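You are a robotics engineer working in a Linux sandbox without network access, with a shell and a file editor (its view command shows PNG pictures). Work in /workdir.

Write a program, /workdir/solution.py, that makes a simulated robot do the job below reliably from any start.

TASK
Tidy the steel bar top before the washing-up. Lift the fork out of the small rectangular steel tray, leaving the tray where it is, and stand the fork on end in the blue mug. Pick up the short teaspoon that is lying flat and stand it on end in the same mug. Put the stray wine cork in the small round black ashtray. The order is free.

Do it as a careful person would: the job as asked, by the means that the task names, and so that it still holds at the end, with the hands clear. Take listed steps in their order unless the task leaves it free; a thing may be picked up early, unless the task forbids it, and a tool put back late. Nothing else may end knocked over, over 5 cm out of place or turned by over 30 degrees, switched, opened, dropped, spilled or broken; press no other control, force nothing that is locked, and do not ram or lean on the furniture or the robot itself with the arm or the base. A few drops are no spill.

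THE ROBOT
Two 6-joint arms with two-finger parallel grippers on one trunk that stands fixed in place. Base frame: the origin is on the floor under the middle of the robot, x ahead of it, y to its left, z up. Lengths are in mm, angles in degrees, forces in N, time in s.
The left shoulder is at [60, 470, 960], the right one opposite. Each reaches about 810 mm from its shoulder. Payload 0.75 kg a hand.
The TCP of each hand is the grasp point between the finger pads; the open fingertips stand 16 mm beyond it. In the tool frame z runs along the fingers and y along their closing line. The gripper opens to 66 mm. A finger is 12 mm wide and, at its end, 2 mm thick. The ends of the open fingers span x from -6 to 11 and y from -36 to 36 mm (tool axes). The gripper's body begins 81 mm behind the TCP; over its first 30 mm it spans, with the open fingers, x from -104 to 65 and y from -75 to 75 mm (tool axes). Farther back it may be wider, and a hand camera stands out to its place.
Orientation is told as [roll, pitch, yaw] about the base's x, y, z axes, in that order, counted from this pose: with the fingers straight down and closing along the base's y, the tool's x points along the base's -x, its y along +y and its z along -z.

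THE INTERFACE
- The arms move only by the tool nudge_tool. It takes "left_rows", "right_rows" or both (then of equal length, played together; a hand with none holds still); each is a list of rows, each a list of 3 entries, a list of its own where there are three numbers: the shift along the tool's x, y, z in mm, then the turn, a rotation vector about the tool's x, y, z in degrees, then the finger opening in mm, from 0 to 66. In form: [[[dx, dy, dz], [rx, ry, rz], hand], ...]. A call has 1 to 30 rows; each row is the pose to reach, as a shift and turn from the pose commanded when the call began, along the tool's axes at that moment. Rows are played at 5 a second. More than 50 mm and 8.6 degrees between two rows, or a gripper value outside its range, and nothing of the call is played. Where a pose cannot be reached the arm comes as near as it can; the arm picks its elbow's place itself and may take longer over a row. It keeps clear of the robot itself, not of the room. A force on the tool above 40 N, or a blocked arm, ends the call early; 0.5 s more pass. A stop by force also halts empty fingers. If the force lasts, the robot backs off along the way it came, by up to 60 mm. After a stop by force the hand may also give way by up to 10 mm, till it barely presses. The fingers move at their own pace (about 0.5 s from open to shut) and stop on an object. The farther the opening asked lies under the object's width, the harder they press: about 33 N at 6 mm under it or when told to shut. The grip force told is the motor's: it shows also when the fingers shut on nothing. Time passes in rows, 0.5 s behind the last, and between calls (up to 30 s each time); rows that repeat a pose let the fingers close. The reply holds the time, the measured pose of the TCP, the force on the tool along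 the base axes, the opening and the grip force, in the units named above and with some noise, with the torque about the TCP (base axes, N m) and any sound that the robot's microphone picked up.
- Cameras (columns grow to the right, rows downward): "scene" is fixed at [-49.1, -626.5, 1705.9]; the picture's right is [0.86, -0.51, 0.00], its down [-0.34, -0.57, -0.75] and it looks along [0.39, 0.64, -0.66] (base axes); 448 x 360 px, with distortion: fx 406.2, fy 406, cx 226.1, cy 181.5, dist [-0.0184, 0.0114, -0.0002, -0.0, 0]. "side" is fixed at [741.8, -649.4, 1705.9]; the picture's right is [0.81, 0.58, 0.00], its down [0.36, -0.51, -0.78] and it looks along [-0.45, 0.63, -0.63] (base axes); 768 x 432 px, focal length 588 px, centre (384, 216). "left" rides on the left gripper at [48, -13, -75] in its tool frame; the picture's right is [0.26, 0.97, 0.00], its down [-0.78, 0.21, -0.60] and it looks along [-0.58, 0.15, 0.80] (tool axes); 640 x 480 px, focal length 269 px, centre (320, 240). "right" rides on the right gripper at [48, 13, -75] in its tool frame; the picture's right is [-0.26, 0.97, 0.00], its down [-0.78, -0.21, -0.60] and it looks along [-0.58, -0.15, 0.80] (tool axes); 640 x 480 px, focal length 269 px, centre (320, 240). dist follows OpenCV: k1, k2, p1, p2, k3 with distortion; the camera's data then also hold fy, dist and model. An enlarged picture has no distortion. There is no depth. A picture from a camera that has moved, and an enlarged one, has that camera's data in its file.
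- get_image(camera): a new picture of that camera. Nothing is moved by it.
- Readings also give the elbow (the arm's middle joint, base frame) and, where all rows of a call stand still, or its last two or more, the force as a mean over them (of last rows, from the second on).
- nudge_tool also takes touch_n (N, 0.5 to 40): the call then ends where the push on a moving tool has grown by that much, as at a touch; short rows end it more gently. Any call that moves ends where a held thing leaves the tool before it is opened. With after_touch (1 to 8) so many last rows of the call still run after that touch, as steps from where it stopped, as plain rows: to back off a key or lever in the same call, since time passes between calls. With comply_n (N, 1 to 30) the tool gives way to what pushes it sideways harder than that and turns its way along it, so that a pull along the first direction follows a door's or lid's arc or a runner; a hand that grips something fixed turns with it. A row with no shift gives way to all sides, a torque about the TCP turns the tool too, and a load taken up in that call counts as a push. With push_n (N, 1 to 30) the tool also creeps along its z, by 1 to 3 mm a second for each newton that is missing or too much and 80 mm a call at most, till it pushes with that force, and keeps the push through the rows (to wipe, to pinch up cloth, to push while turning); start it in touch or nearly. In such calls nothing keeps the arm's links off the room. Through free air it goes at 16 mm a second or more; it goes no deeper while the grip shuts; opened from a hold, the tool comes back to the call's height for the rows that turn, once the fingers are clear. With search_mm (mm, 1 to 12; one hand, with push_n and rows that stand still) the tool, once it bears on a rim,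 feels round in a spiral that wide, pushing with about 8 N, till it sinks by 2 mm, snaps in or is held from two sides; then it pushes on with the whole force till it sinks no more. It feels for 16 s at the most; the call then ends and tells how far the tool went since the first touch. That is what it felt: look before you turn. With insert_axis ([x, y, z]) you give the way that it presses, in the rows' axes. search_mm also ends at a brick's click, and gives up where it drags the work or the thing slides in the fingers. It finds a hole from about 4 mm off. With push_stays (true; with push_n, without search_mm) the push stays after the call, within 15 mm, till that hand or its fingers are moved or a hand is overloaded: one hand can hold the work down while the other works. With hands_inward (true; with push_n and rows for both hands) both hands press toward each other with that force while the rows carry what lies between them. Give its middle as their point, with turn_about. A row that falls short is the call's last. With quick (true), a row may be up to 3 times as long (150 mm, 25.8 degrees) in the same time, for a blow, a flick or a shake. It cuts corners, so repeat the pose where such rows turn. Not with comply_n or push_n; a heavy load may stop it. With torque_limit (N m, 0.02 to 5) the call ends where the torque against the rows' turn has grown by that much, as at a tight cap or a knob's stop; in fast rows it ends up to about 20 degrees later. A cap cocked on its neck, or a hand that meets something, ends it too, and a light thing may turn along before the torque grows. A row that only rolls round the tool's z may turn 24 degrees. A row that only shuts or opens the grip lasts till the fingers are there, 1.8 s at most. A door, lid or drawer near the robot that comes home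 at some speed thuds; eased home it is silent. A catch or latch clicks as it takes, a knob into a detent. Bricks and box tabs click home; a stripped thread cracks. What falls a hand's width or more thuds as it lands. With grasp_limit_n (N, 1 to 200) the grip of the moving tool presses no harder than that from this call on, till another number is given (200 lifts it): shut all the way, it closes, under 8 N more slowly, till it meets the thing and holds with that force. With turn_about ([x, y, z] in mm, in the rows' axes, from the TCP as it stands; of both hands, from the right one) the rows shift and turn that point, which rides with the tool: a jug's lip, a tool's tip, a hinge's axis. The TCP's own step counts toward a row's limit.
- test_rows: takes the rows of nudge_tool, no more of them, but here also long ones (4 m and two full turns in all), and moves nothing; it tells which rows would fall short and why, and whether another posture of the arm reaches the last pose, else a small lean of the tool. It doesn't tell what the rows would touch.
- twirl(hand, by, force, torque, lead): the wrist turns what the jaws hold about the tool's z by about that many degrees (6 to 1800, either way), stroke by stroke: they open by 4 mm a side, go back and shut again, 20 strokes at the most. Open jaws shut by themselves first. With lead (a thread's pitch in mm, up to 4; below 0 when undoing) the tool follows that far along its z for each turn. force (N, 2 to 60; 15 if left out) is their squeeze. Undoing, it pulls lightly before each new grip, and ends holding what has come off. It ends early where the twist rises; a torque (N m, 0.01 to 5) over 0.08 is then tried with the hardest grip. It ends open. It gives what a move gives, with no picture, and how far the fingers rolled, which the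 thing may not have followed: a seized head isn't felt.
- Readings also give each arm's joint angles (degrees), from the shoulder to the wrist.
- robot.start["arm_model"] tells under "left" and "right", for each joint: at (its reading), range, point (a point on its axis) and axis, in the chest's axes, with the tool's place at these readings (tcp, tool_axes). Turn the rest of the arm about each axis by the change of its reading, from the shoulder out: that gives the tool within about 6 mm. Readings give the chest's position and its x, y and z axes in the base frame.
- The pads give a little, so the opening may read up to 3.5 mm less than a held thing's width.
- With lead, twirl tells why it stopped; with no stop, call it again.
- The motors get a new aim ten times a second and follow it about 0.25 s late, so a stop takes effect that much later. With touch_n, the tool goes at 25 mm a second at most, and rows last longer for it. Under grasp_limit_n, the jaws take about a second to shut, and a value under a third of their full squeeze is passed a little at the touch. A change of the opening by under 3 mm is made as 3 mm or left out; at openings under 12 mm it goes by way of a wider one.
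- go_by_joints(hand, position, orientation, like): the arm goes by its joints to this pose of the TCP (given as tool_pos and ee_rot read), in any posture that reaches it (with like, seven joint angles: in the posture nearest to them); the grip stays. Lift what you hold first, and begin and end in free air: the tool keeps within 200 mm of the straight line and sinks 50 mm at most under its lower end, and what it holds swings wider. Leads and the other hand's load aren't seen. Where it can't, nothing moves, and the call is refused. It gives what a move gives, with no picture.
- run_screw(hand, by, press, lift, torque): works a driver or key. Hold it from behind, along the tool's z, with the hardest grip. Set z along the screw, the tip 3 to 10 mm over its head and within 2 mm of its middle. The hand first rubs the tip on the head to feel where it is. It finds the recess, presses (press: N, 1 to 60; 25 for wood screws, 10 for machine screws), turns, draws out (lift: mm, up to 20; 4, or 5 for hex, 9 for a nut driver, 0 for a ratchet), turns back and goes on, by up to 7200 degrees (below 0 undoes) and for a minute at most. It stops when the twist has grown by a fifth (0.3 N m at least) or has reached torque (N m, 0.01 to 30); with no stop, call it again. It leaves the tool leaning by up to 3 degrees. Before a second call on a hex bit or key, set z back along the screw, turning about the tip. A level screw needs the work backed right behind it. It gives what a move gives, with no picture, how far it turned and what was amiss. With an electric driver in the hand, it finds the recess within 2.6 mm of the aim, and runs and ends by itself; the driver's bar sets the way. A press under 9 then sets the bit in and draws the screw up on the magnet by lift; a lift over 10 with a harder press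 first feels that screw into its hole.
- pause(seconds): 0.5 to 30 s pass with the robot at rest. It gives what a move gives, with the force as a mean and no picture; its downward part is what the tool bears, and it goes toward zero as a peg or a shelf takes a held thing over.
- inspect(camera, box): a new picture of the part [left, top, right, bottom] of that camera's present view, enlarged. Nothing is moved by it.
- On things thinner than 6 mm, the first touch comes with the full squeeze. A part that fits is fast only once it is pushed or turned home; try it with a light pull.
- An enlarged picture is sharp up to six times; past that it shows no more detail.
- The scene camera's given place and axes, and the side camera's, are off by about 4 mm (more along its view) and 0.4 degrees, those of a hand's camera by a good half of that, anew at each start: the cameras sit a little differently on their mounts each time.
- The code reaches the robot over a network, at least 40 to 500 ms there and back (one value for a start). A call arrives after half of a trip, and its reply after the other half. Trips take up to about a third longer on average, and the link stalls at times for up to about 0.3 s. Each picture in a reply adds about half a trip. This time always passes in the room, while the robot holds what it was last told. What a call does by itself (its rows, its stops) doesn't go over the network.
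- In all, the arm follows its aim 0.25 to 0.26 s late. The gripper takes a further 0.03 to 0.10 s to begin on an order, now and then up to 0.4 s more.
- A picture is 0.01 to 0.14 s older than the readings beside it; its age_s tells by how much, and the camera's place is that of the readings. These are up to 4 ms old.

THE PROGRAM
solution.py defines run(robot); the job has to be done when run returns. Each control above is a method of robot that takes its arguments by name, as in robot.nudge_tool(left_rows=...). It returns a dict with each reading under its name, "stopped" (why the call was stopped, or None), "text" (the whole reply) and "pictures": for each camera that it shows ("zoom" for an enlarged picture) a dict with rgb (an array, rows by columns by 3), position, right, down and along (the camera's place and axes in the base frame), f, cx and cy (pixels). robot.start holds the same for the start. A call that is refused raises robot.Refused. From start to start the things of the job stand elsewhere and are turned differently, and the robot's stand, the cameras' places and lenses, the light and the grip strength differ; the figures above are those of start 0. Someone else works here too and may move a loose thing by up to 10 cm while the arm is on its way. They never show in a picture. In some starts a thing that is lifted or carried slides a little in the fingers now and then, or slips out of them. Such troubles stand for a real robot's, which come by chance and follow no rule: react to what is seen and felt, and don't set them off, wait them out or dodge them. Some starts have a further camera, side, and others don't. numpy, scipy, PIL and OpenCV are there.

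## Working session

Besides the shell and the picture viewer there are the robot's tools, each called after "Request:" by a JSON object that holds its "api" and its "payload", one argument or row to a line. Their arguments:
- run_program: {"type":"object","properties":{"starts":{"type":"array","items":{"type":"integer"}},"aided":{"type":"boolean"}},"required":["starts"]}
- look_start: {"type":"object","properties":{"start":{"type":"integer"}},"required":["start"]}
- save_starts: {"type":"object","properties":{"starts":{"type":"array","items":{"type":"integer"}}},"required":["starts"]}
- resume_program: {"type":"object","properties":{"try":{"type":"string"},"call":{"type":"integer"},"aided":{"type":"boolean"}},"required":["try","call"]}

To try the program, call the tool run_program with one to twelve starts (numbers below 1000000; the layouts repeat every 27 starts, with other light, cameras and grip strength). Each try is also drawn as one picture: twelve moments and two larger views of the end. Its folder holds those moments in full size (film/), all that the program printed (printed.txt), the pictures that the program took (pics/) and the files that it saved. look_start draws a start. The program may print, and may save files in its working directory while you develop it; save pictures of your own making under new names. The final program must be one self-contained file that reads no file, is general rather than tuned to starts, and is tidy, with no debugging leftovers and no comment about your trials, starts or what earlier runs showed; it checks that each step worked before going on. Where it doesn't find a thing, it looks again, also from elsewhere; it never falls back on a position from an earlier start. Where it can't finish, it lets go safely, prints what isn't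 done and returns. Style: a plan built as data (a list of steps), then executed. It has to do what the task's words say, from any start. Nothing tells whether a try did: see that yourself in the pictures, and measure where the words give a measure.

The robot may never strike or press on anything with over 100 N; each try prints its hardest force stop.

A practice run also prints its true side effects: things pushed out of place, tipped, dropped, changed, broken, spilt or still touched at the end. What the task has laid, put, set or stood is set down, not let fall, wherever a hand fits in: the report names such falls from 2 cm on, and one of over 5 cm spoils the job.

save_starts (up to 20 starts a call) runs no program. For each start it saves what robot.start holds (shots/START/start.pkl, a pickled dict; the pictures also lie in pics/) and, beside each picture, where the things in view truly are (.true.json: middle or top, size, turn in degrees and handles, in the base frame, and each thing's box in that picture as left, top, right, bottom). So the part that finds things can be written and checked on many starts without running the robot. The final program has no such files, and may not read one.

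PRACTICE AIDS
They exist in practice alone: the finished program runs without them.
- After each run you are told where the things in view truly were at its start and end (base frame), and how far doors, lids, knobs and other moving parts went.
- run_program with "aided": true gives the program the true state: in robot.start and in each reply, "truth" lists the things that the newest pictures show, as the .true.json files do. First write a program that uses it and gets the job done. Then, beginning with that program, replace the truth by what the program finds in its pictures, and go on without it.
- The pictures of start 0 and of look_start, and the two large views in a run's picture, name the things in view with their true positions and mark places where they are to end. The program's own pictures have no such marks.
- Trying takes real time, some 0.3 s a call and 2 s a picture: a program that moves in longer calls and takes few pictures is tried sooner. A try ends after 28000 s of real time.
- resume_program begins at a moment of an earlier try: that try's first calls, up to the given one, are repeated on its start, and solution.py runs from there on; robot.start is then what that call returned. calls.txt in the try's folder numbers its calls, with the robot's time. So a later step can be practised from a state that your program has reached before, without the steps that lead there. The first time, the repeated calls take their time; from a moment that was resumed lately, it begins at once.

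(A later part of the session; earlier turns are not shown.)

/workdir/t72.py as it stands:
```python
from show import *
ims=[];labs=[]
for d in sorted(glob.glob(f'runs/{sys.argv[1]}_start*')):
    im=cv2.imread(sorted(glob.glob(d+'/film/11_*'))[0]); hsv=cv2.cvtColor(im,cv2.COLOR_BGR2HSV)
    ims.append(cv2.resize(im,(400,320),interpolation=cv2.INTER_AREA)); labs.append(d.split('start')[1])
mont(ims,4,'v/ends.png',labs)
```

```bash
cd /workdir && python t72.py 042 && ls -la v/ends.png && for d in runs/042_start1*; do echo "== $d"; tail -3 $d/printed.txt; done
```

```text
-rw-r--r-- 1 agent agent 2204879 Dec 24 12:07 v/ends.png
== runs/042_start125
Setback: the cork is not seen under the hand
== runs/042_start126
== runs/042_start127
Setback: the cork is not seen under the hand
== runs/042_start128
Setback: the cork is not seen under the hand
== runs/042_start129
== runs/042_start130
== runs/042_start131
Setback: the teaspoon is not seen under the hand
== runs/042_start132
Setback: the cork is not seen under the hand
Setback: the left arm stopped: stopped in row 7 (left hand): the held thing left the tool; the commanded pose is now the measured one
== runs/042_start133
Setback: the right arm stopped: stopped in row 7 (right hand): the held thing left the tool; the commanded pose is now the measured one
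Setback: the left arm stopped: stopped in row 8 (left hand): the held thing left the tool; the commanded pose is now the measured one
Setback: the fork has caught on something
== runs/042_start134
Setback: the cork is not seen under the hand
== runs/042_start135
== runs/042_start136
Setback: the fork has caught on something
Setback: the left arm stopped: stopped in row 12 (left hand): the held thing left the tool; the commanded pose is now the measured one
Setback: the left arm stopped: stopped in row 8 (left hand): the held thing left the tool; the commanded pose is now the measured one
```

View /workdir/v/ends.png

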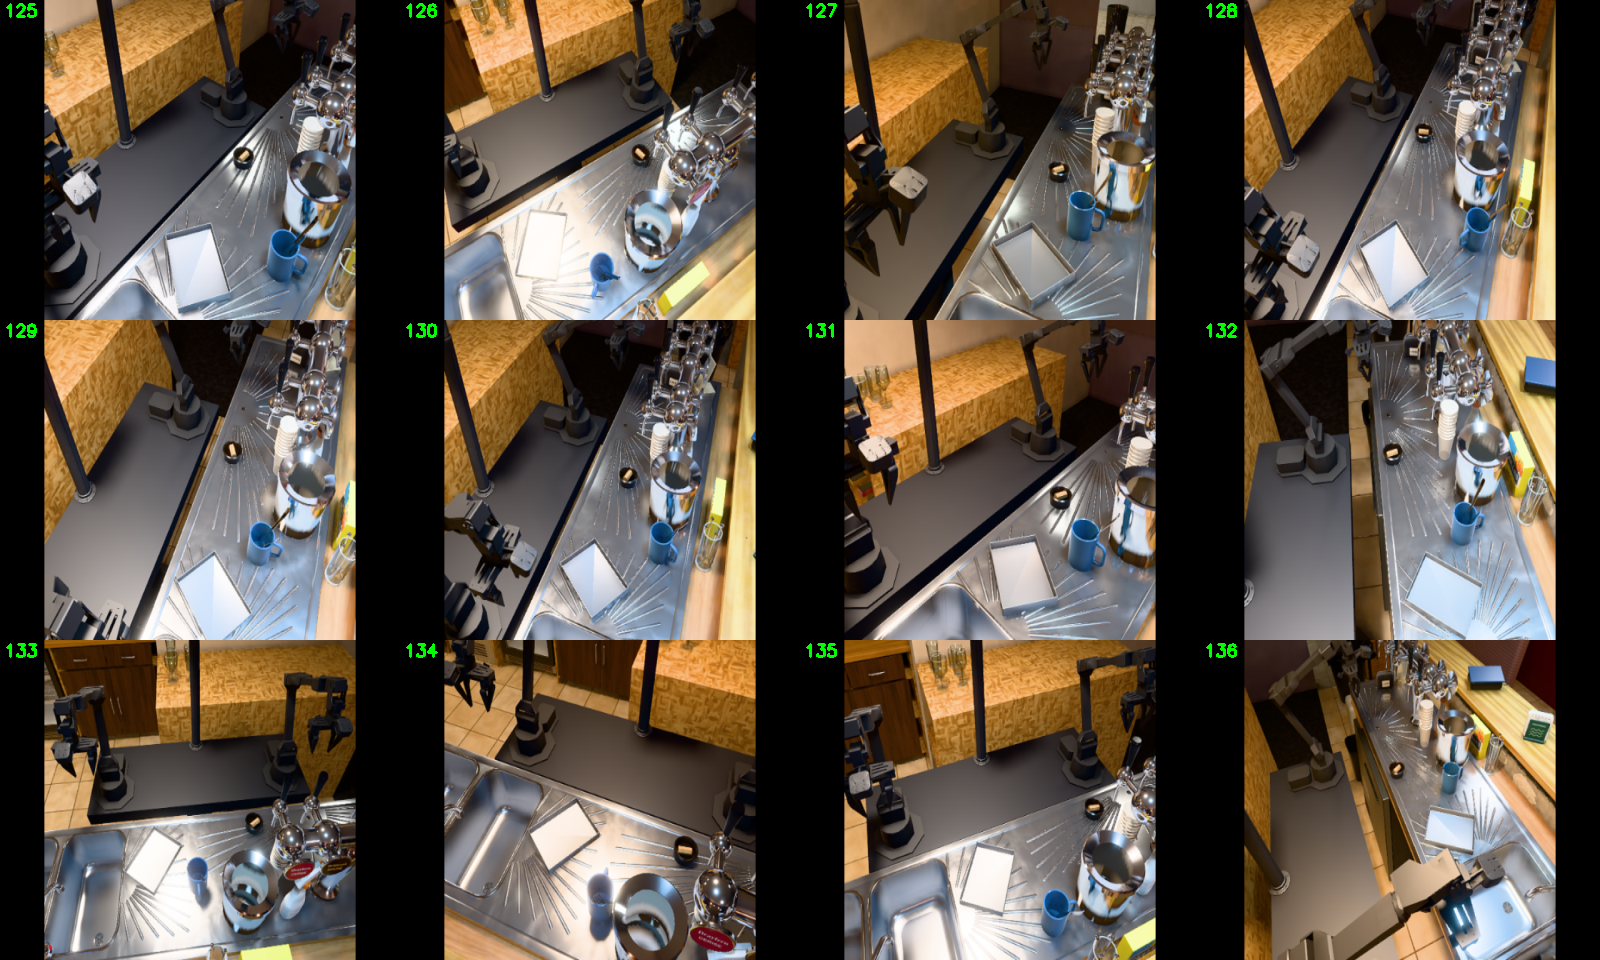

